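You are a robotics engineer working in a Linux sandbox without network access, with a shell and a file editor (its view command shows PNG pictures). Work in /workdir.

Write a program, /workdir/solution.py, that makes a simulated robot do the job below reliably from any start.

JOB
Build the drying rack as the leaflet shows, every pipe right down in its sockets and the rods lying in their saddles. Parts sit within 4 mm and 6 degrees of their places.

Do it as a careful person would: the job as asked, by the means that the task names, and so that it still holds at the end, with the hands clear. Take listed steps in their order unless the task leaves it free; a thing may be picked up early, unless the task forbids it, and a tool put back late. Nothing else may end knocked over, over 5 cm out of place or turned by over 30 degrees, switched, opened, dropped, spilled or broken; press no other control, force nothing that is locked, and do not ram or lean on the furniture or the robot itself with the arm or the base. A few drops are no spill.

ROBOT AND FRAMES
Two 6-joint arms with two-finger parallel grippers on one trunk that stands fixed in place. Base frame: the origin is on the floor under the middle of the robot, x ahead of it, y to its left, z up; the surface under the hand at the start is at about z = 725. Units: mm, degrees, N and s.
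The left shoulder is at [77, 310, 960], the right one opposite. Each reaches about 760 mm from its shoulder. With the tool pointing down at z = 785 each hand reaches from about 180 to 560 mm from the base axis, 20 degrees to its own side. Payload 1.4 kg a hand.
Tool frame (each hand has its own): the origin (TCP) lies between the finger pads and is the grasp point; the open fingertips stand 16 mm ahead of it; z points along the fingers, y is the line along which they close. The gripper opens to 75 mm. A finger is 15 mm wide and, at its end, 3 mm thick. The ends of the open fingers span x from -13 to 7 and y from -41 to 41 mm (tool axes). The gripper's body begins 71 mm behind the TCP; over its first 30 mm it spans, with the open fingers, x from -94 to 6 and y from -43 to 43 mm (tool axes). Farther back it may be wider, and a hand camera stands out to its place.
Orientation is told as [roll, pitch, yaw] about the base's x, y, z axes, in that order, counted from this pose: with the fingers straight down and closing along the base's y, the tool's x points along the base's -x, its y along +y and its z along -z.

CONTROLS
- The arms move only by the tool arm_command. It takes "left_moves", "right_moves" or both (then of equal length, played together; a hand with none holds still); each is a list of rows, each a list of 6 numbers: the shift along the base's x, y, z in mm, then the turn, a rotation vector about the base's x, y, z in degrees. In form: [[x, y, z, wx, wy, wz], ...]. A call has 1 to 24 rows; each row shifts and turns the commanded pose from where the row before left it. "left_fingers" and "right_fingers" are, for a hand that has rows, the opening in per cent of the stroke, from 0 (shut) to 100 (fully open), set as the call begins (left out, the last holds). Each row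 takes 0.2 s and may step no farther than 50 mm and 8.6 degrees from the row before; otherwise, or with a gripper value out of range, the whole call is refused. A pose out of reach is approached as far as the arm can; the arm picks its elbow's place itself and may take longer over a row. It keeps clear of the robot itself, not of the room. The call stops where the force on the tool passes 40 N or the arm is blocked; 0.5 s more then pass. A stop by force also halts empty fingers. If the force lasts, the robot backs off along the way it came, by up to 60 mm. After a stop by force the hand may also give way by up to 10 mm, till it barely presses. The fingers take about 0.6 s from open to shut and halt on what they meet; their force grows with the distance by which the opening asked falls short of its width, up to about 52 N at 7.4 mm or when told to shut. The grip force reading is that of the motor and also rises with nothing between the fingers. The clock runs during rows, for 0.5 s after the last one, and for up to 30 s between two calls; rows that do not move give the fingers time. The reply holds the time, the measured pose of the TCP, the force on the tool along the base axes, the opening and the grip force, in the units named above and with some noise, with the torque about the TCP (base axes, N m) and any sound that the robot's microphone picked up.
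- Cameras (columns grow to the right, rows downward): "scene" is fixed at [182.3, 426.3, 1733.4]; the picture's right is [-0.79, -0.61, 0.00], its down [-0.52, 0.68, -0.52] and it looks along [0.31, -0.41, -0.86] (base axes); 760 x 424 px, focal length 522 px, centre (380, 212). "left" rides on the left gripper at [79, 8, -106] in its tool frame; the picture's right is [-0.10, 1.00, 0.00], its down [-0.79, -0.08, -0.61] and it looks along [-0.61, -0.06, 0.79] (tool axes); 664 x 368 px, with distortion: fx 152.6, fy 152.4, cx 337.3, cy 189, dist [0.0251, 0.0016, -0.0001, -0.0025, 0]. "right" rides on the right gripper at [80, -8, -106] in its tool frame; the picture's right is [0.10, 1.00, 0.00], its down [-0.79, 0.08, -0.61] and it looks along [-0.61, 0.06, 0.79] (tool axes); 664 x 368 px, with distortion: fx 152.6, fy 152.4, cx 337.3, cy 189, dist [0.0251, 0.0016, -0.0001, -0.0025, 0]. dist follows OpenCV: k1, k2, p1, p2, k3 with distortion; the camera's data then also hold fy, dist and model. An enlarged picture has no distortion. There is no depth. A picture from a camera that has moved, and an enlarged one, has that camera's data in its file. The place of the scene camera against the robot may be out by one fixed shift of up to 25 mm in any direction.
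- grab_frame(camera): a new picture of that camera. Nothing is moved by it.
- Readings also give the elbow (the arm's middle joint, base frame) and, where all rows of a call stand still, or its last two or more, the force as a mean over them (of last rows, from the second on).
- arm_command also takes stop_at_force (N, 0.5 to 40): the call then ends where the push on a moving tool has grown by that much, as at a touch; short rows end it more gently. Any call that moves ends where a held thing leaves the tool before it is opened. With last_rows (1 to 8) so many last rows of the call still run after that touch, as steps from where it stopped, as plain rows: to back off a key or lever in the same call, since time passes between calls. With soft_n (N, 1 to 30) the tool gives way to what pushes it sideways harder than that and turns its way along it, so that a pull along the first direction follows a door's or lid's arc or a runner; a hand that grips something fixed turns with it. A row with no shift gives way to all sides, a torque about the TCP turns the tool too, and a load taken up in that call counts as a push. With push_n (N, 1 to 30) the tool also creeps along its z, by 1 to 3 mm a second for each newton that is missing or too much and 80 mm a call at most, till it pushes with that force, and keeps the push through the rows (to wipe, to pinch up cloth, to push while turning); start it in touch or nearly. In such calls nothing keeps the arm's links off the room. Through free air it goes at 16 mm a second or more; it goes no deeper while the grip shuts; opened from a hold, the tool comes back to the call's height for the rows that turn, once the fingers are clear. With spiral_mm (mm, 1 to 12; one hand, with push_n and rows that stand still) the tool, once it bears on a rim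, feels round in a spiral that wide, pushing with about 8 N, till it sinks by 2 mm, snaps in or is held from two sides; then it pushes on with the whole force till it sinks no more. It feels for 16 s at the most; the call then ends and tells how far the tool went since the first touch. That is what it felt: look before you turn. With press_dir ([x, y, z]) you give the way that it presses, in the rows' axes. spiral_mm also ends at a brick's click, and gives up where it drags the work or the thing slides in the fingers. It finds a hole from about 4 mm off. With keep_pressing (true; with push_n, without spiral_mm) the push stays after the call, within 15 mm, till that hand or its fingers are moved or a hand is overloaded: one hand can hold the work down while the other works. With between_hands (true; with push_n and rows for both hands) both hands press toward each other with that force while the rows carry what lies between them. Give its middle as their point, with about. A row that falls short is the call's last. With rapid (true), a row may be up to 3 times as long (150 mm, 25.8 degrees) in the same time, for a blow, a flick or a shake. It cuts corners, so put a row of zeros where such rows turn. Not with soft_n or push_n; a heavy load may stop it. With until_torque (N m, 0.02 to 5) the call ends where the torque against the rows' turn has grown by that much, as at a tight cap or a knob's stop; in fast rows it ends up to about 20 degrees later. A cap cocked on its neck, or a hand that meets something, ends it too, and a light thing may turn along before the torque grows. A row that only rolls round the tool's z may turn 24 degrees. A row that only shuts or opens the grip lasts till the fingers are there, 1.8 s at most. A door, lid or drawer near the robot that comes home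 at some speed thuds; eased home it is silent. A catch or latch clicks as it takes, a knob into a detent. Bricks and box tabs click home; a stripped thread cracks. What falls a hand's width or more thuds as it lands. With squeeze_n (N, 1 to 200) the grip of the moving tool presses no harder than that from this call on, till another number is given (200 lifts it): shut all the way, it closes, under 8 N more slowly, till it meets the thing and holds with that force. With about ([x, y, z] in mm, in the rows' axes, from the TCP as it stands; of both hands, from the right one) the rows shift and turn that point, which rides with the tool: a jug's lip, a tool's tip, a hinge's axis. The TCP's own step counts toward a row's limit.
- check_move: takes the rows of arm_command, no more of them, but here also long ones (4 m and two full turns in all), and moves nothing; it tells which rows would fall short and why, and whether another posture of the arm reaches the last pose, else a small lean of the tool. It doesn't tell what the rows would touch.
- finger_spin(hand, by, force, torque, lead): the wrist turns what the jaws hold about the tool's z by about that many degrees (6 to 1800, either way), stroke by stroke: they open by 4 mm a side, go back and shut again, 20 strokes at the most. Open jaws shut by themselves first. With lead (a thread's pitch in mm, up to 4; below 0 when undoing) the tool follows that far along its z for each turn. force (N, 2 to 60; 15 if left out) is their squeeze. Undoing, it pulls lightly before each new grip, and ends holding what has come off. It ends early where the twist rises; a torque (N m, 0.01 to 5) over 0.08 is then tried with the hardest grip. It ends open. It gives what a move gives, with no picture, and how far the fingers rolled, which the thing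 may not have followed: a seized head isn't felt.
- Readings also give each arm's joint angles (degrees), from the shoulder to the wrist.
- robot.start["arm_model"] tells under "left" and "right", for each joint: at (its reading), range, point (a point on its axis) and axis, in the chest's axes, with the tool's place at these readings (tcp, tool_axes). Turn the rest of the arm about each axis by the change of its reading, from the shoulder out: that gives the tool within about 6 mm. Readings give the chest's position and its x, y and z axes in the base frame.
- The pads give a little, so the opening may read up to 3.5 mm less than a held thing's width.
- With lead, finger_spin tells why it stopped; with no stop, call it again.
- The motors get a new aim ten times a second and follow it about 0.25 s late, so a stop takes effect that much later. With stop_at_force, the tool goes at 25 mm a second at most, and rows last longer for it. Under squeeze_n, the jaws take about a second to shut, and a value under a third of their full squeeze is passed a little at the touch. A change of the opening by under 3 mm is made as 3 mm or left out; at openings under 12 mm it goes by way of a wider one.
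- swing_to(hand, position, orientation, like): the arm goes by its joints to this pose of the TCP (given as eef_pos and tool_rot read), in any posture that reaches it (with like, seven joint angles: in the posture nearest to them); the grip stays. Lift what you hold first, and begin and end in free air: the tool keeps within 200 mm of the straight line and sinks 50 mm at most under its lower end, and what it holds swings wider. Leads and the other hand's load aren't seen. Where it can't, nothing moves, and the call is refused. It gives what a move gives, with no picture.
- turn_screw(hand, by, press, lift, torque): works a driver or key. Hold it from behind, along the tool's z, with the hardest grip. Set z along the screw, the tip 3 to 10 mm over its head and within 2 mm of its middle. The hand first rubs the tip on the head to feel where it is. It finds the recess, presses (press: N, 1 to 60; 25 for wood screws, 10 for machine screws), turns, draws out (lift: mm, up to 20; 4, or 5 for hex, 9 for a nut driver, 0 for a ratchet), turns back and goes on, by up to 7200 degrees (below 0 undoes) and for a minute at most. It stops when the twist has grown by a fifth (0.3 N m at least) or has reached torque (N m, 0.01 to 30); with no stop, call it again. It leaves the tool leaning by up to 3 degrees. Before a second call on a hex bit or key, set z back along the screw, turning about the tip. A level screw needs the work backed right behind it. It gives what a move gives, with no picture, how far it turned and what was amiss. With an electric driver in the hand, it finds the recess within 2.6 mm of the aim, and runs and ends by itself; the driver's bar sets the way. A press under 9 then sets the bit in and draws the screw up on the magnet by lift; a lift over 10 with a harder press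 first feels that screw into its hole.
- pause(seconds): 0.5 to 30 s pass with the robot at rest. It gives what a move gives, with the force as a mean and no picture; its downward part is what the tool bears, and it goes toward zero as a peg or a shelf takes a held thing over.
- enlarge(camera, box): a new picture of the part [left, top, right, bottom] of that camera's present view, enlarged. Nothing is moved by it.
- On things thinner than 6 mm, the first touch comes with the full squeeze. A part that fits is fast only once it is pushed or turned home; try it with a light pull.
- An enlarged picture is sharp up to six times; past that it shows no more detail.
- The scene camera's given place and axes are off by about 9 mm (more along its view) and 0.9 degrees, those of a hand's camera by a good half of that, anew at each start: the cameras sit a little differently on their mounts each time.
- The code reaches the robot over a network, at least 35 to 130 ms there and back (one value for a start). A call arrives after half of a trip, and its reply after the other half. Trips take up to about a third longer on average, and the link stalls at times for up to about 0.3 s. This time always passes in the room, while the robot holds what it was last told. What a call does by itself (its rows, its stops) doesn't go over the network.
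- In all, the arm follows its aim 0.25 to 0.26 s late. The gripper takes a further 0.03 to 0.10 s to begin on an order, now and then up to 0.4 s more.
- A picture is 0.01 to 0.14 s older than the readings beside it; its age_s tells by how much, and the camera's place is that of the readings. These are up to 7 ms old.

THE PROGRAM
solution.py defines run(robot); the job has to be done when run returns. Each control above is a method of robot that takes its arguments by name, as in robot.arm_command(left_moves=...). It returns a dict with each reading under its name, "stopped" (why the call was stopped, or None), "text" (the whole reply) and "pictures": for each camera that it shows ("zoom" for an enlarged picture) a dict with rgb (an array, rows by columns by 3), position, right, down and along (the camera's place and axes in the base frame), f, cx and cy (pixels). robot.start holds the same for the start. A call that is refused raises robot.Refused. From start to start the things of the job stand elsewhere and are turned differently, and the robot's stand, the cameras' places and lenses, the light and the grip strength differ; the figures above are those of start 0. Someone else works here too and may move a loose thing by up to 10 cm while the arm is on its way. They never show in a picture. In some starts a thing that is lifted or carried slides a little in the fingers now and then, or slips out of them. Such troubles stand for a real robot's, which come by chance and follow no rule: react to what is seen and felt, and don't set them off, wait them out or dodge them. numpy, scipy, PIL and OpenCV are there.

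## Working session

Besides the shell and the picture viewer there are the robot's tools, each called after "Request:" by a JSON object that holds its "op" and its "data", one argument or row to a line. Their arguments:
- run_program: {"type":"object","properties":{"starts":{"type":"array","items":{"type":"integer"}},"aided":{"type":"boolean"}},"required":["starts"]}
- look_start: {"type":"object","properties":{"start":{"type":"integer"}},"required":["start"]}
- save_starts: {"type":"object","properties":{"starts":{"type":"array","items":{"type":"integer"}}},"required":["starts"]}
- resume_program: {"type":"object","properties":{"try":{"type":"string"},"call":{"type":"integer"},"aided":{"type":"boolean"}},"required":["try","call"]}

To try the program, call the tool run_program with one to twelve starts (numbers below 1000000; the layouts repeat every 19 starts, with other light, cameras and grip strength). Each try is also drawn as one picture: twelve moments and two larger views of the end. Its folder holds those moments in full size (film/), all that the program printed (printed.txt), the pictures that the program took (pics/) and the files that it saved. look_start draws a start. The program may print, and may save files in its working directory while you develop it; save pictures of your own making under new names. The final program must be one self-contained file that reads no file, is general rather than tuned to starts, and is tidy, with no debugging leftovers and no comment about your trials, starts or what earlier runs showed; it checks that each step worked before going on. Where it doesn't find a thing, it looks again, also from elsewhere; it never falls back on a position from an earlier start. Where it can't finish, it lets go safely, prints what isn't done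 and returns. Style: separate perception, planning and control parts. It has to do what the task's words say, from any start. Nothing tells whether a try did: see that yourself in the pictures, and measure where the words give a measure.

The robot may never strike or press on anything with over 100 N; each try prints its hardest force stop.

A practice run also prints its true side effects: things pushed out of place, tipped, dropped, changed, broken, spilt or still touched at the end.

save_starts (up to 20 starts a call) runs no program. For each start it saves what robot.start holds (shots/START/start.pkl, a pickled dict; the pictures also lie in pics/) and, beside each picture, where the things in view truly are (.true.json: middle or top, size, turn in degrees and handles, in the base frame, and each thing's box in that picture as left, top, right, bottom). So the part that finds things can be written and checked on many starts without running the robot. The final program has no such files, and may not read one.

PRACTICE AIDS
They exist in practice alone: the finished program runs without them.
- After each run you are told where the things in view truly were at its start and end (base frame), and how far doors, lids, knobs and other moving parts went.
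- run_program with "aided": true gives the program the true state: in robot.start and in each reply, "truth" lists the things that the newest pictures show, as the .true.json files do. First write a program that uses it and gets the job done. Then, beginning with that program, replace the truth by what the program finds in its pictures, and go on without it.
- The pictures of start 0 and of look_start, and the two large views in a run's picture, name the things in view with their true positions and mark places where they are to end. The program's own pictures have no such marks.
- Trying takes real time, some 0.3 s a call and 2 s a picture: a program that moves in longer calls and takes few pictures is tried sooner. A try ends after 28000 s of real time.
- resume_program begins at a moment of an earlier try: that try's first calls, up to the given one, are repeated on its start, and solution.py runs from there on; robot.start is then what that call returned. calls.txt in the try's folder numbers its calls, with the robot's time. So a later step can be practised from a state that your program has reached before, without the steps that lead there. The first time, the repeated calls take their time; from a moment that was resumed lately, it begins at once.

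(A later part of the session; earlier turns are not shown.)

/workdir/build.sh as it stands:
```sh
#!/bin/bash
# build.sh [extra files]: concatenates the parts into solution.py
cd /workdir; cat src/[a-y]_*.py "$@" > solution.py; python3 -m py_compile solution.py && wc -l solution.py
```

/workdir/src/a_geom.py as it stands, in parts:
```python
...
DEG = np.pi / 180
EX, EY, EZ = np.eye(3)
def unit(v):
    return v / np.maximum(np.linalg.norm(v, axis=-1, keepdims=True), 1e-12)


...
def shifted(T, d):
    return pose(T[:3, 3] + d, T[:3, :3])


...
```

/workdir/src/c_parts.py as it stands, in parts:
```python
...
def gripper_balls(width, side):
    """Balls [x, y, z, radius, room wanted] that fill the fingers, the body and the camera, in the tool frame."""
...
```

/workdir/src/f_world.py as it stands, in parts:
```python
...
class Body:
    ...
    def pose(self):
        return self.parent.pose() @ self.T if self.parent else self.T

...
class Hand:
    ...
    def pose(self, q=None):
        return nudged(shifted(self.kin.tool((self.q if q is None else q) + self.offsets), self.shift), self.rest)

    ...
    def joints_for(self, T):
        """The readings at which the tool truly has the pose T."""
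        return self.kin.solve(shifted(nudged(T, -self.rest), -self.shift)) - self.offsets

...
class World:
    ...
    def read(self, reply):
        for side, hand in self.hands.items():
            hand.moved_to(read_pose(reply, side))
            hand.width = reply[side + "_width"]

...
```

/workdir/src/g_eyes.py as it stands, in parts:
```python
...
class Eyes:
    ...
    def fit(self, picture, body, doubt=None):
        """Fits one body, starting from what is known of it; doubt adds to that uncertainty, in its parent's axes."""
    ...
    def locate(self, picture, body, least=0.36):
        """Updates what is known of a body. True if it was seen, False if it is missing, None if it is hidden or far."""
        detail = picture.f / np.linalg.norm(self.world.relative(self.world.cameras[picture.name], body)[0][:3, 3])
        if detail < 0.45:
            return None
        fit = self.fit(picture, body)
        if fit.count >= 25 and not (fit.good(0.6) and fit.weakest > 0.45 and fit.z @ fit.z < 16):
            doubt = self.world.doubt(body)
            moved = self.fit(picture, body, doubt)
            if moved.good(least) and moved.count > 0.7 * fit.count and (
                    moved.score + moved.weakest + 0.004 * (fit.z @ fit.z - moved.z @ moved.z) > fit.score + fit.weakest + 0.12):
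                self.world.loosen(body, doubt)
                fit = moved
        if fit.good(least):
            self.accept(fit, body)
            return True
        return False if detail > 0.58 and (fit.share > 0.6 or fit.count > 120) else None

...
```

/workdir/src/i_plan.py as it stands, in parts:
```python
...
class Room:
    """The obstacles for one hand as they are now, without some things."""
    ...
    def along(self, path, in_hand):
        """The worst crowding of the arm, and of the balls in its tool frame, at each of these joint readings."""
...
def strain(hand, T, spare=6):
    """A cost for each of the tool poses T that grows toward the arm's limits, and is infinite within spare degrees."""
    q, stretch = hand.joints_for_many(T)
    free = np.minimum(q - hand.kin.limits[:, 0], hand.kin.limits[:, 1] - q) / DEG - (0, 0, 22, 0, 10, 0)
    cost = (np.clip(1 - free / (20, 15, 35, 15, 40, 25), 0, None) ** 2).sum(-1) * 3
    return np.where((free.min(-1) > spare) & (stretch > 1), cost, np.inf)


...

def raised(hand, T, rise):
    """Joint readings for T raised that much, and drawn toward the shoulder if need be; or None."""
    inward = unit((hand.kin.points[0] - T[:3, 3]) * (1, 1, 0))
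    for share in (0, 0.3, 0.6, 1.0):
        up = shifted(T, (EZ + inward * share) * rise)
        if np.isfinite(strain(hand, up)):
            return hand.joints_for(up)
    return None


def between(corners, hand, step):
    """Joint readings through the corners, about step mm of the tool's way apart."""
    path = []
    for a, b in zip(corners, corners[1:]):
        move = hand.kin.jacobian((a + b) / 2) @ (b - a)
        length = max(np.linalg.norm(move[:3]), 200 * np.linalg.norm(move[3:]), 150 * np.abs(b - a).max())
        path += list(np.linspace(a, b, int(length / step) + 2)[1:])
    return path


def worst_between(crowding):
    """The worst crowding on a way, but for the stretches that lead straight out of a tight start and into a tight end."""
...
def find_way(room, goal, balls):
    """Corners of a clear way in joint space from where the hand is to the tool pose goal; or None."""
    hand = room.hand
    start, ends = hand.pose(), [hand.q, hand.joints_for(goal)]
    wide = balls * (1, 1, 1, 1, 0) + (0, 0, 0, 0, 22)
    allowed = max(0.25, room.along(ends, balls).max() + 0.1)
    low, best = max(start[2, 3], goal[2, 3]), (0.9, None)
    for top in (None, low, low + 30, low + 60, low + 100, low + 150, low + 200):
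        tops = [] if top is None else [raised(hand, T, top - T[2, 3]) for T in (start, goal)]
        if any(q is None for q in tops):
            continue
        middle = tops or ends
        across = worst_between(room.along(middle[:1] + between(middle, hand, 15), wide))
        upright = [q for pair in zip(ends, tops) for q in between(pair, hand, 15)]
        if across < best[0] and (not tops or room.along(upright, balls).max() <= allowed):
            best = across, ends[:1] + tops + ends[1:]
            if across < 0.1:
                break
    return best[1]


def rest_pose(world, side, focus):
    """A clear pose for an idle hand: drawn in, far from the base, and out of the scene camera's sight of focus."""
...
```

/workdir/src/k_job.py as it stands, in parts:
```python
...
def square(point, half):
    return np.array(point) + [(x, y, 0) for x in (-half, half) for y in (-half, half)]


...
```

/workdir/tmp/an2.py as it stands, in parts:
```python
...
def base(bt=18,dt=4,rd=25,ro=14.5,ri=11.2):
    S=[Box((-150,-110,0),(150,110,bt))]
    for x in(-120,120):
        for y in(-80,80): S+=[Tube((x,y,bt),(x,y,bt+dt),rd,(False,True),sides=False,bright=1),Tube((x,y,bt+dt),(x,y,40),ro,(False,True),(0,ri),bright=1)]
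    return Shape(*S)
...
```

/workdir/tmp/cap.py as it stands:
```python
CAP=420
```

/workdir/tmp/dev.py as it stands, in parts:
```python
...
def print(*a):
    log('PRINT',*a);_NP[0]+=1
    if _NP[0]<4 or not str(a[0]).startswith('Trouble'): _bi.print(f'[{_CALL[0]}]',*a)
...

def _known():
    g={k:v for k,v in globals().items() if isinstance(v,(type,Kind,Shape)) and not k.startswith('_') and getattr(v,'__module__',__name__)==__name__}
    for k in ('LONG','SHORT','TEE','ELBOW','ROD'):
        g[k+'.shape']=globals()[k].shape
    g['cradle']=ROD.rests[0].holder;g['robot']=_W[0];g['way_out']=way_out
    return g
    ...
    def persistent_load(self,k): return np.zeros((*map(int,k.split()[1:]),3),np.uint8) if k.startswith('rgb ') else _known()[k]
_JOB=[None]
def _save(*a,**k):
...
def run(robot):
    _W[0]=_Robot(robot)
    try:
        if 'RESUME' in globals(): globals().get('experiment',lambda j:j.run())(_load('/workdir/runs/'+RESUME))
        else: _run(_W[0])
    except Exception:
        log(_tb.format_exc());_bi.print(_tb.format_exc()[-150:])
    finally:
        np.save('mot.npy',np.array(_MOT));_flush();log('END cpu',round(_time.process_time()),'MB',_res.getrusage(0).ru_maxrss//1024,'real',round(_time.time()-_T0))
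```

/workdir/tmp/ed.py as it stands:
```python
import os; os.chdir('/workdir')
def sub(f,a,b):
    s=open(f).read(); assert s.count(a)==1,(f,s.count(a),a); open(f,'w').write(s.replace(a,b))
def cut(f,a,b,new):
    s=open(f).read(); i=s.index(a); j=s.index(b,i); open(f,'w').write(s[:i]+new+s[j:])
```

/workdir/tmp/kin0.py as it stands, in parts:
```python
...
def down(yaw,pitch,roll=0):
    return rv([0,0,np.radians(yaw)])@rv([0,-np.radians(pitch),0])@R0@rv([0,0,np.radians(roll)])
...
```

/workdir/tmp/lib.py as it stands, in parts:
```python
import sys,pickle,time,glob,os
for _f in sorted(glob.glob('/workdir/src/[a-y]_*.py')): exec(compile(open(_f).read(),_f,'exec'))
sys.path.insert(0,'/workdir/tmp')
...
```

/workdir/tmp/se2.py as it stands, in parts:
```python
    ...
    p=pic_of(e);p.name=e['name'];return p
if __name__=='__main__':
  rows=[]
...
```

```bash
cd /workdir; for s in 193 205; do echo == $s; grep -vE "^\[[0-9]+ [0-9]+s\]    v|pulse" runs/020_start$s/log.txt | cut -c1-260 | head -90; done
```

```text
== 193
[1 0s] SURVEY ()
[33 87s]    FORGET elbow rail#23 [ 401.5 -390.6  747.1]
[36 97s]    FORGET block [386.2 216.5 725. ]
[43 118s] SURVEYED [('base', 12, 393, -10, 725), ('long pipe#9', 6, 415, 187, 795), ('long pipe#10', 6, 417, 243, 795), ('long pipe#11', 4, 475, 184, 795), ('long pipe#12', 6, 477, 240, 795), ('short pipe#13', 4, 295, 193, 780), ('short pipe#14', 4, 298, 249, 
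[43 118s] PICK right long pipe#9 [414.8 187.2 794.8] lean 30 grip [-3.  0.  1.] 
[47 133s]   felt [0.46 1.73 0.71 0.88 0.79 0.65]
[55 142s]   trim 3.4 -> 0.8 in 4
[59 147s]   picked w 19.7 [-1.9  0.2  0.4]
[59 147s] INSERT right long pipe [-120.   -80.    77.5] [ 476.5 -127.9  802.5]
[62 157s]   felt [0.59 1.3  0.87 0.88 1.02 0.82]
[72 168s]   trim 2.5 -> 0.9 in 6
[72 168s]   LOWER lean 32 [3.3 1.9 6.6] [-1.9  0.1 -1.4]
[73 169s]   dipped [ 475.5 -127.2  816.1] [-0.6, -0.2, 0.1]
[74 170s]   pressed 3 0 [ 475.  -127.1  814.2] [0.8, 0.2, 0.5]
[77 174s]   pressed 6 0 [ 474.2 -127.2  799.9] [1.0, 0.1, 5.5]
[79 175s]   -> True [ -0.1  -0.2 -18.7] [0.5, 1.1, 2.4]
[82 179s]   SEATED right [True] [-0.1  0.2  0.8  0.3 -0. ]
[82 179s] PICK left long pipe#12 [478.  240.9 794.8] lean 0 grip [-3.  -0.  36.5] 
[82 179s] PRINT Trouble: no clear way.
[82 179s] RECOVER Failed('no clear way') .go(arm, shifted(T, way_out(T) * 50), opening=open_width(part.kind))     ~~~~~~~^^^^^^^^^^^^^^^^^^^^^^^^^^^^^^^^^^^^^^^^^^^^^^^^^^^^^^^^^^^^^^^^^   File "solution.py", line 1820, in go     self.park(self.other(arm))    
[84 183s] PICK left long pipe#12 [478.  240.9 794.8] lean 0 grip [-3.   0.  26.5] 
[89 199s]   felt [0.49 1.25 0.88 0.51 0.93 0.63]
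[94 204s]   trim 2.5 -> 0.6 in 1
[98 209s]   picked w 20.2 [-3.2 -0.1 25. ]
[98 209s] INSERT left long pipe [120.  -80.   77.5] [471.1 112.2 802.5]
[101 218s]   felt [0.36 1.4  0.6  0.51 0.61 0.67]
[108 224s]   trim 1.8 -> 0.9 in 3
[108 224s]   LOWER lean 1 [ 2.8 -2.   7.4] [-3.3 -0.  25.3]
[109 226s]   dipped [471.6 113.7 841.9] [0.5, -0.5, 0.5]
[112 229s]   pressed 6 0 [470.8 114.2 827.6] [0.6, 0.2, 7.1]
[114 230s]   -> True [ -0.2   0.  -18.8] [0.3, -0.8, 1.2]
[117 234s]   SEATED left [True] [ 0.3  0.2  1.  -0.1 -0.1]
[117 234s] PICK left long pipe#10 [417.7 243.6 794.8] lean 0 grip [-3.  -0.  26.5] 
[120 242s]   felt [0.43 1.15 0.79 0.51 0.64 0.53]
[126 248s]   trim 1.4 -> 0.6 in 2
[130 254s]   picked w 20.2 [-3.  0. 28.]
[130 254s] INSERT left long pipe [-120.    80.    77.5] [ 316.1 -131.   802.5]
[134 266s]   felt [0.52 1.65 0.75 0.58 0.72 0.53]
[144 276s]   trim 1.7 -> 1.0 in 6
[144 276s]   LOWER lean 2 [ 1.3 -2.2  5.7] [-3.3  0.1 26.3]
[145 278s]   dipped [ 313.7 -132.2  847.8] [-0.1, 1.8, 1.9]
[146 279s]   pressed 3 0 [ 313.3 -132.1  840.3] [-1.7, 0.9, -0.4]
[149 283s]   pressed 6 0 [ 314.9 -132.1  829.6] [0.7, -0.9, 9.7]
[151 284s]   -> True [  0.4  -0.3 -15.3] [-1.1, 2.4, 0.6]
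[154 288s]   SEATED left [True] [0.3 0.3 1.  0.3 0.2]
[154 288s] PICK left long pipe#11 [475.1 185.  794.7] lean 0 grip [-3.   0.  26.5] 
[157 298s]   felt [0.45 1.3  0.6  0.51 0.78 0.56]
[166 308s]   trim 1.2 -> 1.0 in 5
[170 313s]   picked w 20.2 [-4.  -0.1 24. ]
[170 313s] INSERT left long pipe [120.   80.   77.5] [311.4 109.  802.5]
[173 322s]   felt [0.36 1.29 1.16 0.76 0.65 0.52]
[179 327s]   trim 5.8 -> 0.8 in 2
[179 327s]   LOWER lean 2 [ 2.9 -3.3  5.8] [-3.9 -0.1 23.8]
[180 328s]   dipped [311.5 112.7 838.8] [0.5, 1.5, 0.0]
[183 332s]   pressed 6 0 [311.2 111.4 826.2] [-0.8, 0.3, 7.1]
[185 333s]   -> True [ -0.4   0.2 -19.2] [0.4, -1.7, 1.9]
[188 337s]   SEATED left [True] [ 0.6 -0.1  0.6 -0.1 -0.1]
[188 337s] PICK left tee rail#19 [470.6 437.3 747.3] lean 30 grip [-3. -0.  1.] 
[192 350s]   felt [0.43 1.17 0.67 0.56 0.7  0.6 ]
[197 356s]   trim 1.7 -> 0.6 in 1
[201 361s]   picked w 20.2 [-4.7  0.  -0.3]
[201 361s] INSERT left tee rail [-120.    0.  137.] [ 396.4 -129.2  862. ]
[205 373s]   felt [0.5  1.22 0.6  0.56 0.98 0.64]
[216 386s]   trim 3.8 -> 2.8 in 7
[224 397s]   trim 2.2 -> 1.7 in 7
[224 397s]   LOWER lean 30 [ 0.1 -1.1  5.9  0.3 -0.9  2.8] [-4.6  0.  -0.4]
[225 398s]   dipped [ 391.7 -129.5  879.2] [-1.4, 2.4, -0.4]
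[226 400s]   pressed 3 0 [ 391.1 -130.   878.3] [-0.5, 1.2, 0.8]
[227 403s]   pressed 5 10 [ 391.4 -128.8  869.7] [-1.3, 0.5, 2.4]
[230 406s]   pressed 6 0 [ 391.5 -130.4  869.4] [-2.3, 0.6, 7.3]
[231 410s]   pressed 6 10 [ 391.7 -129.9  869.5] [-0.4, -0.5, 7.3]
[233 411s]   -> False [  1.5  -0.8   0.2   2.7   0.  -18. ] [0.6, -1.3, 1.2]
[241 421s] Traceback (most recent call last):
  File "solution.py", line 2267, in run
    else: _run(_W[0])
          ~~~~^^^^^^^
  File "solution.py", line 2173, in run
    Job(robot).run()
    ~~~~~~~~~~~~~~^^
  File "solution.py", line 2164, in run
    self.build()
    ~~~~~~~~~~^^
  File "solution.py", line 2142, in build
    self.fit(arm, step)
    ~~~~~~~~^^^^^^^^^^^
  File "solution.py", line 2194, in g
    r=f(self,*a,**k)
  File "solution.py", line 2072, in fit
    seat = worker.insert(arm, place, found[1]).seat()
           ~~~~~~~~~~~~~^^^^^^^^^^^^^^^^^^^^^^
== 205
[1 0s] SURVEY ()
[15 39s]    FORGET block [376.6 328.6 725. ]
[24 69s]    FORGET rod#8 [346.  281.5 748. ]
[24 69s] SURVEYED [('base', 8, 353, 106, 725), ('long pipe#9', 3, 407, 306, 795), ('long pipe#10', 3, 402, 362, 795), ('long pipe#11', 2, 467, 312, 795), ('long pipe#12', 2, 462, 368, 795), ('short pipe#13', 3, 288, 296, 779), ('short pipe#14', 3, 283, 352, 77
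[24 69s] PICK left long pipe#9 [406.7 306.4 794.6] lean 0 grip [-3.   0.  36.5] 
[28 83s]   felt [0.47 1.3  1.15 0.89 0.75 0.62]
[34 90s]   trim 1.8 -> 1.0 in 2
[38 95s]   picked w 19.8 [-2.9 -0.4 37.6]
[38 95s] INSERT left long pipe [-120.    80.    77.5] [458.9   8.9 802.5]
[43 111s]   felt [0.42 2.11 1.65 1.09 0.72 0.6 ]
[54 124s]   trim 5.8 -> 6.5 in 7
[62 134s]   trim 5.9 -> 6.7 in 7
[66 140s]   felt [0.44 1.88 1.47 1.04 0.78 0.62]
[72 147s]   trim 14.0 -> 0.7 in 2
[76 152s]   trim 2.5 -> 0.7 in 3
[76 152s]   LOWER lean 1 [ 2.1 -2.3  7.1] [-1.8 -0.3 35.9]
[77 153s]   dipped [460.5   8.7 849.3] [-0.8, 0.8, 0.4]
[80 157s]   pressed 6 0 [458.2   7.3 838.3] [-1.0, 0.7, 9.9]
[82 158s]   -> True [ -0.2  -0.2 -17. ] [-0.2, 0.6, -0.1]
[85 162s]   SEATED left [True] [ 0.4 -0.4  0.7  0.   0.1]
[85 162s] PICK left long pipe#12 [461.6 366.2 794.6] lean 0 grip [-3.  -0.  36.5] 
[88 172s]   felt [0.28 1.45 1.04 0.74 0.54 0.53]
[93 177s]   trim 1.8 -> 0.9 in 1
[97 182s]   picked w 19.8 [-3.5  0.5 35.1]
[97 182s] INSERT left long pipe [-120.   -80.    77.5] [482.9 166.  802.5]
[101 193s]   felt [0.44 1.48 0.81 0.66 0.83 0.52]
[112 205s]   trim 4.5 -> 1.3 in 7
[112 205s]   LOWER lean 1 [ 3.3 -2.1  7.5] [-3.1  0.5 34.4]
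[113 206s]   dipped [484.6 169.9 850.6] [-0.3, 0.6, -0.5]
[116 210s]   pressed 6 0 [483.8 168.3 836.4] [-1.2, 0.5, 7.0]
[118 211s]   -> True [ -0.    0.2 -17.9] [-0.5, -0.1, 1.8]
[121 215s]   SEATED left [True] [ 0.1 -0.6  0.9 -0.2  0.1]
[121 215s] PICK left long pipe#11 [466.2 310.7 794.6] lean 0 grip [-3.  -0.  36.5] 
[125 228s]   felt [0.41 1.38 0.9  0.53 0.7  0.56]
[130 233s]   trim 2.4 -> 0.6 in 1
[134 238s]   picked w 20.4 [-4.8  0.4 36.9]
[134 238s] INSERT left long pipe [120.   80.   77.5] [221.4  44.1 802.5]
[138 251s]   felt [0.37 0.78 0.6  0.51 0.55 0.45]
[144 257s]   trim 3.5 -> 0.9 in 3
[144 257s]   LOWER lean 1 [ 2.1 -4.   6.6] [-4.6  0.4 36.6]
[145 259s]   dipped [223.4  48.3 854.8] [0.7, 0.0, 0.7]
[146 260s]   pressed 3 0 [223.4  48.  852.9] [-0.7, 0.7, 0.6]
[149 264s]   pressed 6 0 [223.3  48.  841. ] [-0.2, 0.0, 7.1]
[151 265s]   -> True [  0.1  -0.1 -17.1] [0.2, -0.5, 2.9]
[154 268s]   SEATED left [True] [ 0.2 -0.3  1.   0.   0. ]
[154 268s] PICK left long pipe#10 [400.7 361.1 794.5] lean 10 grip [-9.2 -0.  36. ] 
[159 285s]   felt [0.41 1.23 0.9  0.73 0.93 0.64]
[163 288s]   trim 0.9 -> 0.9 in 0
[167 293s]   picked w 20.0 [-7.5 -0.1 33.9]
[167 293s] INSERT left long pipe [120.  -80.   77.5] [245.3 202.4 802.5]
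[171 307s]   felt [0.44 0.94 0.74 0.61 0.66 0.47]
[175 309s]   trim 0.8 -> 0.8 in 0
[175 309s]   LOWER lean 8 [ 7.1 -3.9  7.5] [-8.1 -0.1 35. ]
[176 311s]   dipped [243.  204.2 850. ] [-0.4, 0.0, 0.4]
[179 314s]   pressed 6 0 [243.5 205.  838. ] [-0.6, -1.8, 6.1]
[181 315s]   -> True [ -0.8   0.2 -18.6] [0.0, -0.9, 1.6]
[184 319s]   SEATED left [True] [ 0.1  0.1  0.8 -0.  -0.3]
[184 319s] PICK left tee rail#22 [410.4 574.8 746.8] lean 0 grip [-3.  0.  1.] 
[188 333s]   felt [0.4  1.55 0.73 0.51 0.65 0.5 ]
[192 336s]   trim 0.3 -> 0.3 in 0
[196 341s]   picked w 20.0 [-2.6 -0.1 -0.4]
[196 341s] INSERT left tee rail [-120.    0.  137.] [470.6  87.7 862. ]
[201 357s]   felt [0.44 1.41 0.76 0.52 0.76 0.58]
[208 365s]   trim 2.3 -> 0.7 in 3
[210 367s]   trim 2.1 -> 1.0 in 1
[210 367s]   LOWER lean 1 [ 1.4 -0.4  6.4  1.  -0.4  7. ] [-2.6 -0.1 -1. ]
[211 368s]   dipped [470.4  91.2 880.2] [-0.4, 1.0, 0.1]
[212 369s]   pressed 3 0 [470.7  89.9 878. ] [-0.5, 0.4, 0.2]
[213 373s]   pressed 5 10 [467.8  87.5 863.7] [0.2, 0.8, 0.9]
[215 375s]   pressed 6 0 [471.6  89.2 861.9] [-1.5, 1.2, 3.0]
[217 376s]   -> True [  0.2  -1.3 -18.8   0.7  -1.4 -17.2] [-2.1, 1.1, -1.5]
[220 380s]   SEATED left [True] [-0.2 -0.2  0.1  0.6  0.2]
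[220 380s] PICK left tee rail#24 [364.5 426.7 747.2] lean 10 grip [-3.  0.  1.] 
[224 392s]   felt [0.41 1.41 0.93 0.73 0.8  0.58]
[228 396s]   trim 0.6 -> 0.6 in 0
[232 400s]   picked w 20.0 [-3.9 -0.1  0.4]
[232 400s] INSERT left tee rail [120.   0. 137.] [233.1 123.5 862. ]
[236 412s]   felt [0.57 0.88 0.75 0.67 0.79 0.78]
[242 418s]   trim 4.6 -> 0.7 in 2
[242 418s]   LOWER lean 8 [ 1.5 -2.3  4.4  1.9 -3.   8.3] [-3.9 -0.1  0.5]
[243 420s]   dipped [231.9 129.1 877.6] [-0.4, 0.1, 0.3]
[244 421s]   pressed 3 0 [233.2 125.9 875.9] [-0.1, -0.3, 0.7]
[244 421s] Traceback (most recent call last):
  File "solution.py", line 2267, in run
    else: _run(_W[0])
          ~~~~^^^^^^^
  File "solution.py", line 2173, in run
    Job(robot).run()
    ~~~~~~~~~~~~~~^^
  File "solution.py", line 2164, in run
```

```bash
cd /workdir; grep -h END runs/020*/log.txt; sed -n '/^\[43 111s\]/,/^\[76 152s\]/p' runs/020_start205/log.txt | cut -c1-200 | head -50; sed -n '/^\[205 373s\]/,/^\[241/p' runs/020_start193/log.txt | cut -c1-200 | head -70; grep -B3 "FORGET block" runs/020*/log.txt | cut -c1-200
```

```text
[241 421s] END cpu 70 MB 294 real 642
[244 421s] END cpu 56 MB 285 real 679
[43 111s]   felt [0.42 2.11 1.65 1.09 0.72 0.6 ]
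[44 111s]    v19 l f431 base s0.77 w0.76 n179 sh0.40 z2.6 d[-2.3 -3.8  0.4 -0.4  0.1 -0.3]
[44 111s]    v19 l f431 long pipe#9 s0.66 w0.57 n125 sh0.65 z1.2 d[ 0.4  0.2  0.4 -0.2 -0.1  0. ]
[46 113s]    v20 l f428 base s0.74 w0.73 n191 sh0.41 z3.0 d[ 0.6 -2.9  1.  -0.3 -0.1 -0.1]
[46 113s]    v20 l f428 long pipe#9 s0.69 w0.66 n125 sh0.65 z0.9 d[ 0.2  0.1  0.4 -0.1 -0.  -0. ]
[48 116s]       pulse [ 0.    0.34  0.    0.   -0.6   1.  ] [ 0.22  0.73 -1.3   0.95 -0.69  1.36] [461.7   7.  869.2] [0.8, -1.1, -0.5]
[49 117s]       pulse [0.   0.35 0.   0.   0.47 0.  ] [ 0.01  0.5   1.54 -1.13  0.77 -0.01] [460.9  10.4 858.9] [2.0, -1.8, -0.9]
[50 118s]       pulse [ 0.   -0.91  0.    0.   -0.21  0.14] [-0.07 -2.95  0.64 -0.29 -0.22  0.03] [463.    8.4 879.8] [0.5, 0.9, -1.4]
[51 120s]       pulse [ 0.    1.    0.    0.   -0.11 -1.  ] [ 0.03  0.53  1.05 -0.   -0.05 -1.18] [459.4  11.  870.8] [1.6, -0.8, 0.3]
[52 121s]       pulse [ 0.    0.53  0.   -0.38 -0.06 -1.  ] [-0.06  0.79 -0.39 -0.43  0.01 -1.06] [462.1   9.3 866.3] [1.6, -2.0, -0.1]
[53 123s]       pulse [ 0.    0.    0.    0.   -0.11  0.46] [ 0.01  0.01 -0.39  0.04  0.04  0.43] [463.    8.5 867.9] [-1.2, 0.2, -1.1]
[54 124s]       pulse [ 0.    0.15  0.    0.13 -0.1   0.92] [-0.16  0.83 -1.65  0.75 -0.1   1.06] [465.1   7.8 868.5] [-2.2, 2.4, -0.7]
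[54 124s]   trim 5.8 -> 6.5 in 7
[55 124s]    v21 l f437 base s0.78 w0.78 n191 sh0.41 z2.3 d[1.1 1.9 0.4 0.3 0.  0.2]
[55 124s]    v21 l f437 long pipe#9 s0.74 w0.62 n129 sh0.66 z1.2 d[ 0.3  0.1  0.5 -0.1 -0.  -0. ]
[56 126s]       pulse [0.   0.36 0.   0.25 0.41 1.  ] [-0.08  1.92 -1.22  1.33  0.54  1.01] [461.6  10.8 859.5] [0.1, -0.6, 0.4]
[57 127s]       pulse [ 0.   -0.81  0.    0.   -0.27 -0.71] [ 0.07 -1.68  0.67 -0.04 -0.22 -0.84] [461.3   9.5 870. ] [-0.9, 0.4, 0.2]
[58 128s]       pulse [ 0.    0.45  0.   -0.23  0.04 -1.  ] [ 0.16  0.59  0.69 -0.31  0.01 -1.11] [459.2   9.6 862.2] [0.9, -1.9, -0.5]
[59 130s]       pulse [ 0.   -0.45  0.   -0.25  0.3  -1.  ] [ 0.04 -1.6   0.62 -0.76  0.23 -0.87] [462.1   7.5 872.6] [0.2, 0.0, 0.7]
[60 131s]       pulse [ 0.    0.75  0.    0.    0.15 -0.52] [-0.14  1.1   0.17 -0.04  0.08 -0.52] [461.6   9.8 863.1] [-0.7, 0.7, -1.3]
[61 132s]       pulse [ 0.   -0.39  0.    0.   -0.16 -0.71] [-0.14 -1.39  0.31 -0.16 -0.21 -0.95] [463.5   8.8 872.8] [0.4, -0.2, -0.7]
[62 134s]       pulse [ 0.    0.74  0.    0.   -0.21 -0.29] [ 0.03  0.62  0.76  0.04 -0.25 -0.04] [459.6  11.  864.2] [0.9, -1.2, -0.2]
[62 134s]   trim 5.9 -> 6.7 in 7
[66 140s]   felt [0.44 1.88 1.47 1.04 0.78 0.62]
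[67 140s]    v22 l f428 base s0.80 w0.80 n181 sh0.42 z1.8 d[-1.6 -1.5 -0.4 -0.2  0.1 -0.1]
[67 140s]    v22 l f428 long pipe#9 s0.72 w0.59 n125 sh0.65 z1.5 d[ 0.3  0.2  0.7 -0.2 -0.  -0. ]
[69 142s]    v23 l f436 base s0.76 w0.75 n187 sh0.39 z1.7 d[-0.1 -1.4 -0.3 -0.1 -0.1  0. ]
[69 142s]    v23 l f436 long pipe#9 s0.66 w0.63 n129 sh0.65 z1.3 d[ 0.2  0.   0.3 -0.2 -0.   0. ]
[71 146s]       pulse [0.   1.   0.   0.69 0.26 1.  ] [0.01 1.8  0.13 0.9  0.34 1.32] [461.3   8.  859.7] [0.6, 0.5, -0.4]
[72 147s]       pulse [ 0.   -0.69  0.    0.   -0.13  1.  ] [-0.08 -0.7  -0.01  0.04 -0.19  1.08] [461.4   7.9 865.3] [-0.8, 1.4, -0.4]
[72 147s]   trim 14.0 -> 0.7 in 2
[73 147s]    v24 l f434 base s0.74 w0.72 n192 sh0.41 z0.8 d[ 0.6  0.3  0.7  0.  -0.  -0. ]
[73 147s]    v24 l f434 long pipe#9 s0.75 w0.63 n129 sh0.66 z1.1 d[ 0.2  0.   0.2 -0.1 -0.1 -0. ]
[74 149s]       pulse [ 0.    0.    0.    0.    0.24 -0.7 ] [-0.    0.12 -0.21  0.08  0.46 -0.7 ] [461.6   7.7 865.5] [1.2, 0.0, -0.3]
[75 150s]       pulse [ 0.    0.    0.    0.   -0.18  0.54] [-0.09 -0.11  0.31 -0.24 -0.15  0.62] [461.3   8.3 864.9] [0.1, -0.1, -0.7]
[76 152s]       pulse [ 0.    0.    0.    0.   -0.18  0.07] [ 0.04  0.07 -0.29  0.21 -0.2   0.06] [460.9   7.4 865.5] [0.6, 0.0, 0.3]
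[205 373s]   felt [0.5  1.22 0.6  0.56 0.98 0.64]
[206 373s]    v58 l f211 base s0.77 w0.75 n49 sh0.19 z0.7 d[ 1.  -0.6  0.  -0.1 -0.2 -0. ]
[206 373s]    v58 l f211 tee rail#19 s0.58 w0.57 n177 sh0.68 z0.0 d[-0. -0.  0.  0.  0.  0.]
[206 373s]    v58 l f211 tee rail#19? s0.58 w0.55 n177 sh0.68 z0.0 d[-0. -0. -0.  0.  0. -0.]
[207 373s]    v59 s f2714 long pipe#9 s0.83 w0.67 n142 sh0.77 z0.5 d[-0.3  1.1  0.4  0.1 -0.2  0. ]
[207 373s]    v59 s f2714 long pipe#10 s0.84 w0.70 n121 sh0.63 z0.7 d[-0.2  0.9  0.2  0.1 -0.3 -0. ]
[207 373s]    v59 s f2714 tee rail#19 s0.54 w0.49 n509 sh0.89 z2.9 d[ 0.5 -0.6 -2.7 -0.3 -0.2  0.2]
[207 373s]    v59 s f2714 tee rail#19? s0.58 w0.53 n506 sh0.89 z1.5 d[ 0.6 -0.9 -2.8 -1.2 -0.2  0.4]
[209 376s]    v60 l f211 base s0.66 w0.58 n48 sh0.18 z1.9 d[ 0.8  1.   1.5  0.3 -0.2 -0. ]
[209 376s]    v60 l f211 tee rail#19 s0.49 w0.45 n176 sh0.67 z1.0 d[-0.2 -0.   0.1  0.  -0.2 -0. ]
[209 376s]    v60 l f211 tee rail#19? s0.60 w0.58 n195 sh0.70 z0.3 d[ 0.   0.   0.1  0.2 -1.2  0. ]
[210 378s]       pulse [ 0.   -0.41  0.    0.15 -0.51  0.  ] [-0.04 -0.29  0.44 -0.07 -0.77 -0.05] [ 391.7 -129.3  883.7] [1.5, -1.9, -0.9]
[211 379s]       pulse [ 0.   -0.35  0.   -0.1   0.13  0.09] [-0.    0.16  0.01 -0.19  0.11  0.06] [ 392.3 -129.6  882.5] [1.2, -2.9, 0.0]
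[212 380s]       pulse [ 0.   -0.5   0.    0.07  0.    0.  ] [-0.02 -0.92  1.05 -0.34 -0.02 -0.02] [ 391.5 -128.2  885.6] [-0.1, 0.8, -1.3]
[213 382s]       pulse [ 0.    0.    0.   -0.38 -0.03  0.08] [ 0.03  0.05 -0.16 -0.95  0.05  0.17] [ 393.8 -132.1  886.9] [-0.3, 1.2, -1.6]
[214 383s]       pulse [ 0.    0.    0.    0.61  0.   -0.17] [ 0.   -0.03  0.03  0.52 -0.04 -0.2 ] [ 392.5 -130.2  886.5] [0.2, 0.3, -1.0]
[215 385s]       pulse [0.   0.   0.   0.1  0.03 0.  ] [ 0.02  0.01 -0.05  0.04  0.01  0.02] [ 392.4 -130.3  886.6] [-1.2, 1.4, -0.6]
[216 386s]       pulse [0.   0.   0.   0.1  0.07 0.  ] [-0.01  0.01 -0.26  0.02  0.1   0.06] [ 393.2 -130.9  888. ] [0.0, -0.4, -0.8]
[216 386s]   trim 3.8 -> 2.8 in 7
[217 386s]    v61 l f211 base s0.73 w0.64 n49 sh0.19 z0.8 d[ 0.2 -0.4 -0.4 -0.2 -0.1  0. ]
[217 386s]    v61 l f211 tee rail#19 s0.56 w0.56 n194 sh0.70 z0.5 d[ 0.   0.   0.1  0.   0.  -0. ]
[217 386s]    v61 l f211 tee rail#19? s0.55 w0.50 n195 sh0.70 z0.1 d[ 0.   0.   0.1  0.   0.  -0. ]
[218 388s]       pulse [0.   0.   0.   0.16 0.08 0.  ] [-0.02  0.08 -0.15  0.04  0.24 -0.02] [ 393.6 -130.6  888.3] [-0.7, 1.0, -0.6]
[219 390s]       pulse [ 0.    0.    0.    0.24 -0.2   0.  ] [-0.1   0.01 -0.05  0.02 -0.54 -0.06] [ 393.1 -131.   888.2] [1.0, -0.3, -1.0]
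[220 391s]       pulse [0.   0.   0.   0.26 0.04 0.09] [-0.01  0.03 -0.2   0.18 -0.   -0.01] [ 393.2 -131.   888.9] [-1.2, 0.8, -1.3]
[221 392s]       pulse [0.   0.15 0.   0.25 0.   0.09] [ 0.01  0.13 -0.49  0.25  0.05  0.04] [ 393.7 -131.6  890.2] [-0.6, 2.2, -2.2]
[222 394s]       pulse [0.   0.27 0.   0.38 0.   0.07] [0.03 0.17 0.14 0.18 0.09 0.06] [ 393.  -130.4  887.8] [1.3, -1.9, -0.5]
[223 395s]       pulse [ 0.    0.    0.    0.11 -0.03  0.  ] [-0.04 -0.04  0.1  -0.04 -0.13 -0.1 ] [ 392.8 -130.2  887.6] [0.6, -0.1, -1.1]
[224 397s]       pulse [0.   0.   0.   0.08 0.   0.14] [ 0.06  0.09  0.48 -0.31  0.07  0.16] [ 392.2 -129.8  884.6] [1.8, -2.7, -0.2]
[224 397s]   trim 2.2 -> 1.7 in 7
[224 397s]   LOWER lean 30 [ 0.1 -1.1  5.9  0.3 -0.9  2.8] [-4.6  0.  -0.4]
[225 398s]   dipped [ 391.7 -129.5  879.2] [-1.4, 2.4, -0.4]
[226 400s]   pressed 3 0 [ 391.1 -130.   878.3] [-0.5, 1.2, 0.8]
[227 403s]   pressed 5 10 [ 391.4 -128.8  869.7] [-1.3, 0.5, 2.4]
[230 406s]   pressed 6 0 [ 391.5 -130.4  869.4] [-2.3, 0.6, 7.3]
[231 410s]   pressed 6 10 [ 391.7 -129.9  869.5] [-0.4, -0.5, 7.3]
[233 411s]    v62 l f211 base s0.84 w0.79 n47 sh0.18 z0.6 d[ 0.4  0.1  0.3 -0.  -0.1  0.1]
[233 411s]    v62 l f211 tee rail#19 s0.30 w0.29 n196 sh0.70 z1.4 d[-0.2 -0.2  0.   0.  -0.   0. ]
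[233 411s]    v62 l f211 tee rail#19? s0.52 w0.52 n242 sh0.74 z1.0 d[ 0.1 -0.1 -0.3  0.6 -5.7  0.1]
[233 411s]   -> False [  1.5  -0.8   0.2   2.7   0.  -18. ] [0.6, -1.3, 1.2]
[236 415s]    v63 l f211 base s0.80 w0.78 n48 sh0.18 z0.5 d[ 0.1 -0.3 -0.1 -0.1 -0.   0.1]
[236 415s]    v63 l f211 tee rail#19 s0.52 w0.51 n238 sh0.73 z0.4 d[-0.  -0.  -0.2 -0.   0.1  0. ]
[236 415s]    v63 l f211 tee rail#19? s0.53 w0.52 n238 sh0.73 z0.3 d[-0.  -0.  -0.2 -0.   0.1  0. ]
[237 415s]    v64 s f2224 long pipe#9 s0.91 w0.83 n116 sh0.76 z0.3 d[-0.2  0.7  0.3 -0.1 -0.  -0. ]
[237 415s]    v64 s f2224 long pipe#10 s0.91 w0.85 n99 sh0.63 z0.5 d[-0.3  0.4  0.1 -0.  -0.1 -0. ]
[237 415s]    v64 s f2224 tee rail#19 s0.60 w0.55 n411 sh0.87 z2.8 d[-1.6 -1.5 -1.4 -0.3 -0.  -0.2]
[237 415s]    v64 s f2224 tee rail#19? s0.64 w0.59 n410 sh0.87 z0.9 d[-1.4 -2.1 -1.6 -1.4 -0.1 -0.1]
[239 418s]    v65 l f211 base s0.77 w0.77 n50 sh0.19 z0.5 d[ 0.3 -0.2 -0.1 -0.1 -0.1  0. ]
[239 418s]    v65 l f211 tee rail#19 s0.50 w0.48 n241 sh0.74 z0.9 d[ 0.2  0.  -0.1  0.1 -0.1  0.1]
[239 418s]    v65 l f211 tee rail#19? s0.52 w0.51 n242 sh0.74 z0.4 d[ 0.3  0.   0.2  0.3 -0.2  0.1]
[240 420s]       pulse [ 0.    0.41  0.    0.46 -0.54 -0.14] [ 0.09  0.14 -2.16  1.13 -0.6  -0.05] [ 395.4 -134.5  901.6] [-1.6, 1.5, -0.7]
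[241 421s]       pulse [ 0.    0.95  0.73  0.31  0.24 -0.09] [-0.06  0.5   2.85  0.08  0.36 -0.03] [ 390.7 -124.7  882.9] [0.2, -1.6, 0.4]
runs/020_start193/log.txt-[33 87s]    FORGET elbow rail#23 [ 401.5 -390.6  747.1]
runs/020_start193/log.txt-[36 97s]    v19 l f287 base s0.86 w0.85 n209 sh0.79 z1.7 d[-1.3 -3.8  0.4 -0.4  0.2 -0.1]
runs/020_start193/log.txt-[36 97s]    v19 l f287 block s0.97 w0.97 n22 sh0.65 z0.9 d[-0.3  0.6  0.8  0.   0.  -0. ]
runs/020_start193/log.txt:[36 97s]    FORGET block [386.2 216.5 725. ]
--
runs/020_start205/log.txt-[13 33s]    v9 NEW tee rail#24 s0.51 w0.48 [369.  422.3 747.2]
runs/020_start205/log.txt-[15 39s]    v10 l f306 base s0.92 w0.89 n76 sh0.27 z1.5 d[-0.   2.6 -0.5  0.3  0.   0.2]
runs/020_start205/log.txt-[15 39s]    v10 l f306 block s0.98 w0.98 n22 sh0.65 z0.9 d[ 0.4 -0.2 -0.9 -0.1 -0.  -0.1]
runs/020_start205/log.txt:[15 39s]    FORGET block [376.6 328.6 725. ]
```

```bash
cd /workdir; cat > tmp/st.py <<'EOF'
import sys,os
os.chdir('/tmp')
import glob
for _f in sorted(glob.glob('/workdir/src/[a-y]_*.py')): exec(compile(open(_f).read(),_f,'exec'))
_src=open('/workdir/tmp/dev.py').read()
import pickle,time
np.set_printoptions(precision=2,suppress=True,linewidth=200)
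U6=np.r_[1,1,1,DEG,DEG,DEG]
_W=[None]
exec(_src[_src.index('def _known'):_src.index('_JOB=[None]')])
class _U2(_U):
    def find_class(self,m,n): return globals()[n] if m in('solution','__main__','program') and n in globals() else super().find_class(m,n)
def load(p): return _U2(open('/workdir/runs/'+p,'rb')).load()[0]
EOF
cat > /tmp/a.py <<'EOF'
exec(open('/workdir/tmp/st.py').read())
job=load('020_start193/s82.pkl');w=job.world;side='right';hand=w.hands[side]
middle=w.base.pose()[:3,3]
focus = np.vstack([square(middle + EZ * z, half) for z in (0, 150) for half in (40, 120)])
T=rest_pose(w,side,focus);print(T,hand.pose(),hand.q/DEG,hand.kin.limits/DEG)
room=Room(w,side);balls=gripper_balls(hand.width,side)
start, ends = hand.pose(), [hand.q, hand.joints_for(T)]
wide = balls * (1, 1, 1, 1, 0) + (0, 0, 0, 0, 22)
print(room.along(ends,balls));low=max(start[2,3],T[2,3])
for top in (None, low, low + 30, low + 60, low + 100, low + 150, low + 200):
    tops = [] if top is None else [raised(hand, X, top - X[2, 3]) for X in (start, T)]
    if any(q is None for q in tops): print(top,'none',tops);continue
    middle = tops or ends
    print(top,room.along(middle[:1] + between(middle, hand, 15), wide))
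    if tops: print('  up',room.along([q for pair in zip(ends, tops) for q in between(pair, hand, 15)],balls))
EOF
python3 /tmp/a.py
```

```text
[[  -0.62    0.77    0.17  207.78]
 [   0.74    0.64   -0.2  -476.3 ]
 [  -0.26    0.     -0.97 1030.  ]
 [   0.      0.      0.      1.  ]] [[  -0.81    0.32    0.49  472.39]
 [   0.27    0.95   -0.16 -125.85]
 [  -0.52    0.     -0.86  851.69]
 [   0.      0.      0.      1.  ]] [ 28.51  26.37 102.7   23.82 112.31  46.33] [[-148.  173.]
 [ -88.  118.]
 [   2.  175.]
 [ -88.   88.]
 [   2.  178.]
 [-118.  118.]]
[0. 0.]
None [0.7  1.27 1.02 0.38 0.   0.   0.   0.   0.   0.   0.   0.   0.   0.   0.   0.   0.   0.   0.   0.   0.   0.   0.   0.   0.   0.   0.   0.   0.   0.   0.   0.   0.   0.   0.   0.   0.   0.   0.  ]
1030.0 [0. 0. 0. 0. 0. 0. 0. 0. 0. 0. 0. 0. 0. 0. 0. 0. 0. 0. 0. 0. 0. 0. 0. 0. 0. 0. 0. 0. 0. 0. 0. 0. 0. 0. 0. 0.]
  up [0.05 0.27 0.   0.   0.   0.   0.   0.   0.   0.   0.   0.   0.   0.  ]
1060.0 [0. 0. 0. 0. 0. 0. 0. 0. 0. 0. 0. 0. 0. 0. 0. 0. 0. 0. 0. 0. 0. 0. 0. 0. 0. 0. 0. 0. 0. 0. 0. 0. 0. 0. 0. 0.]
  up [0.28 0.42 0.   0.   0.   0.   0.   0.   0.   0.   0.   0.   0.   0.   0.   0.   0.   0.  ]
1090.0 none [array([0.5 , 0.52, 0.71, 1.44, 1.96, 0.81]), None]
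1130.0 none [None, None]
1180.0 none [None, None]
1230.0 none [None, None]
```

```bash
cd /workdir; cat > /tmp/e.py <<'EOF'
exec(open('/workdir/tmp/ed.py').read())
sub('src/g_eyes.py',"return False if detail > 0.58 and (fit.share > 0.6 or fit.count > 120) else None","return False if detail > 0.58 and fit.count >= (25 if fit.share > 0.6 else 120) else None")
cut('src/i_plan.py','def raised(','def between(','''def raised(hand, T, rise):
    """Joint readings on the straight way up from T, drawn toward the shoulder if need be; or None."""
    inward = unit((hand.kin.points[0] - T[:3, 3]) * (1, 1, 0))
    for share in (0, 0.3, 0.6, 1.0):
        way = EZ + inward * share
        if np.isfinite(strain(hand, shifted(T, way * rise))):
            return [hand.joints_for(shifted(T, way * height)) for height in np.linspace(0, rise, int(rise / 40) + 2)]
    return None


''')
cut('src/i_plan.py','''        tops = [] if top is None''','''    return best[1]


def rest_pose''','''        up, down = [[q] if top is None else raised(hand, T, top - T[2, 3]) for T, q in zip((start, goal), ends)]
        if up and down:
            upright = room.along(ends + between(up, hand, 15) + between(down, hand, 15), balls).max()
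            across = worst_between(room.along(up[-1:] + between([up[-1], down[-1]], hand, 15), wide))
            crowding = max(across, upright * (upright > allowed))
            if crowding < best[0]:
                best = crowding, up + down[::-1]
            if crowding < 0.1:
                break
''')
EOF
python3 /tmp/e.py; sed -n '/^def find_way/,/^def rest_pose/p' src/i_plan.py; cat > /tmp/a.py <<'EOF'
exec(open('/workdir/tmp/st.py').read())
job=load('020_start193/s82.pkl');w=job.world;side='right';hand=w.hands[side]
middle=w.base.pose()[:3,3]
focus = np.vstack([square(middle + EZ * z, half) for z in (0, 150) for half in (40, 120)])
T=rest_pose(w,side,focus)
c=find_way(Room(w,side),T,gripper_balls(hand.width,side));print(np.array(c)/DEG,hand.q/DEG,len(between(c,hand,2.0)))
EOF
python3 /tmp/a.py
```

```text
def find_way(room, goal, balls):
    """Corners of a clear way in joint space from where the hand is to the tool pose goal; or None."""
    hand = room.hand
    start, ends = hand.pose(), [hand.q, hand.joints_for(goal)]
    wide = balls * (1, 1, 1, 1, 0) + (0, 0, 0, 0, 22)
    allowed = max(0.25, room.along(ends, balls).max() + 0.1)
    low, best = max(start[2, 3], goal[2, 3]), (0.9, None)
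    for top in (None, low, low + 30, low + 60, low + 100, low + 150, low + 200):
        up, down = [[q] if top is None else raised(hand, T, top - T[2, 3]) for T, q in zip((start, goal), ends)]
        if up and down:
            upright = room.along(ends + between(up, hand, 15) + between(down, hand, 15), balls).max()
            across = worst_between(room.along(up[-1:] + between([up[-1], down[-1]], hand, 15), wide))
            crowding = max(across, upright * (upright > allowed))
            if crowding < best[0]:
                best = crowding, up + down[::-1]
            if crowding < 0.1:
                break
    return best[1]


def rest_pose(world, side, focus):
[[ 28.51  26.37 102.7   23.82 112.31  46.33]
 [ 28.51  23.42  98.32  31.15 112.31  46.33]
 [ 28.51  21.41  92.8   38.68 112.31  46.33]
 [ 28.51  20.4   86.03  46.46 112.31  46.33]
 [ 28.51  20.51  77.78  54.6  112.31  46.33]
 [ 28.51  21.95  67.56  63.39 112.31  46.33]
 [-54.06 -15.03 105.03  70.47  89.35  -0.22]
 [-54.06 -15.03 105.03  70.47  89.35  -0.22]] [ 28.51  26.37 102.7   23.82 112.31  46.33] 347
```

```bash
cd /workdir; echo "CAP=2400" > tmp/cap.py; ./build.sh tmp/dev.py tmp/cap.py; (for i in $(seq 1 400); do echo $(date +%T) $(free -m | awk '/Mem/{print $3}') $(pgrep -c python); sleep 15; done > /tmp/mem.txt 2>&1 &)
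```

```text
2271 solution.py
```

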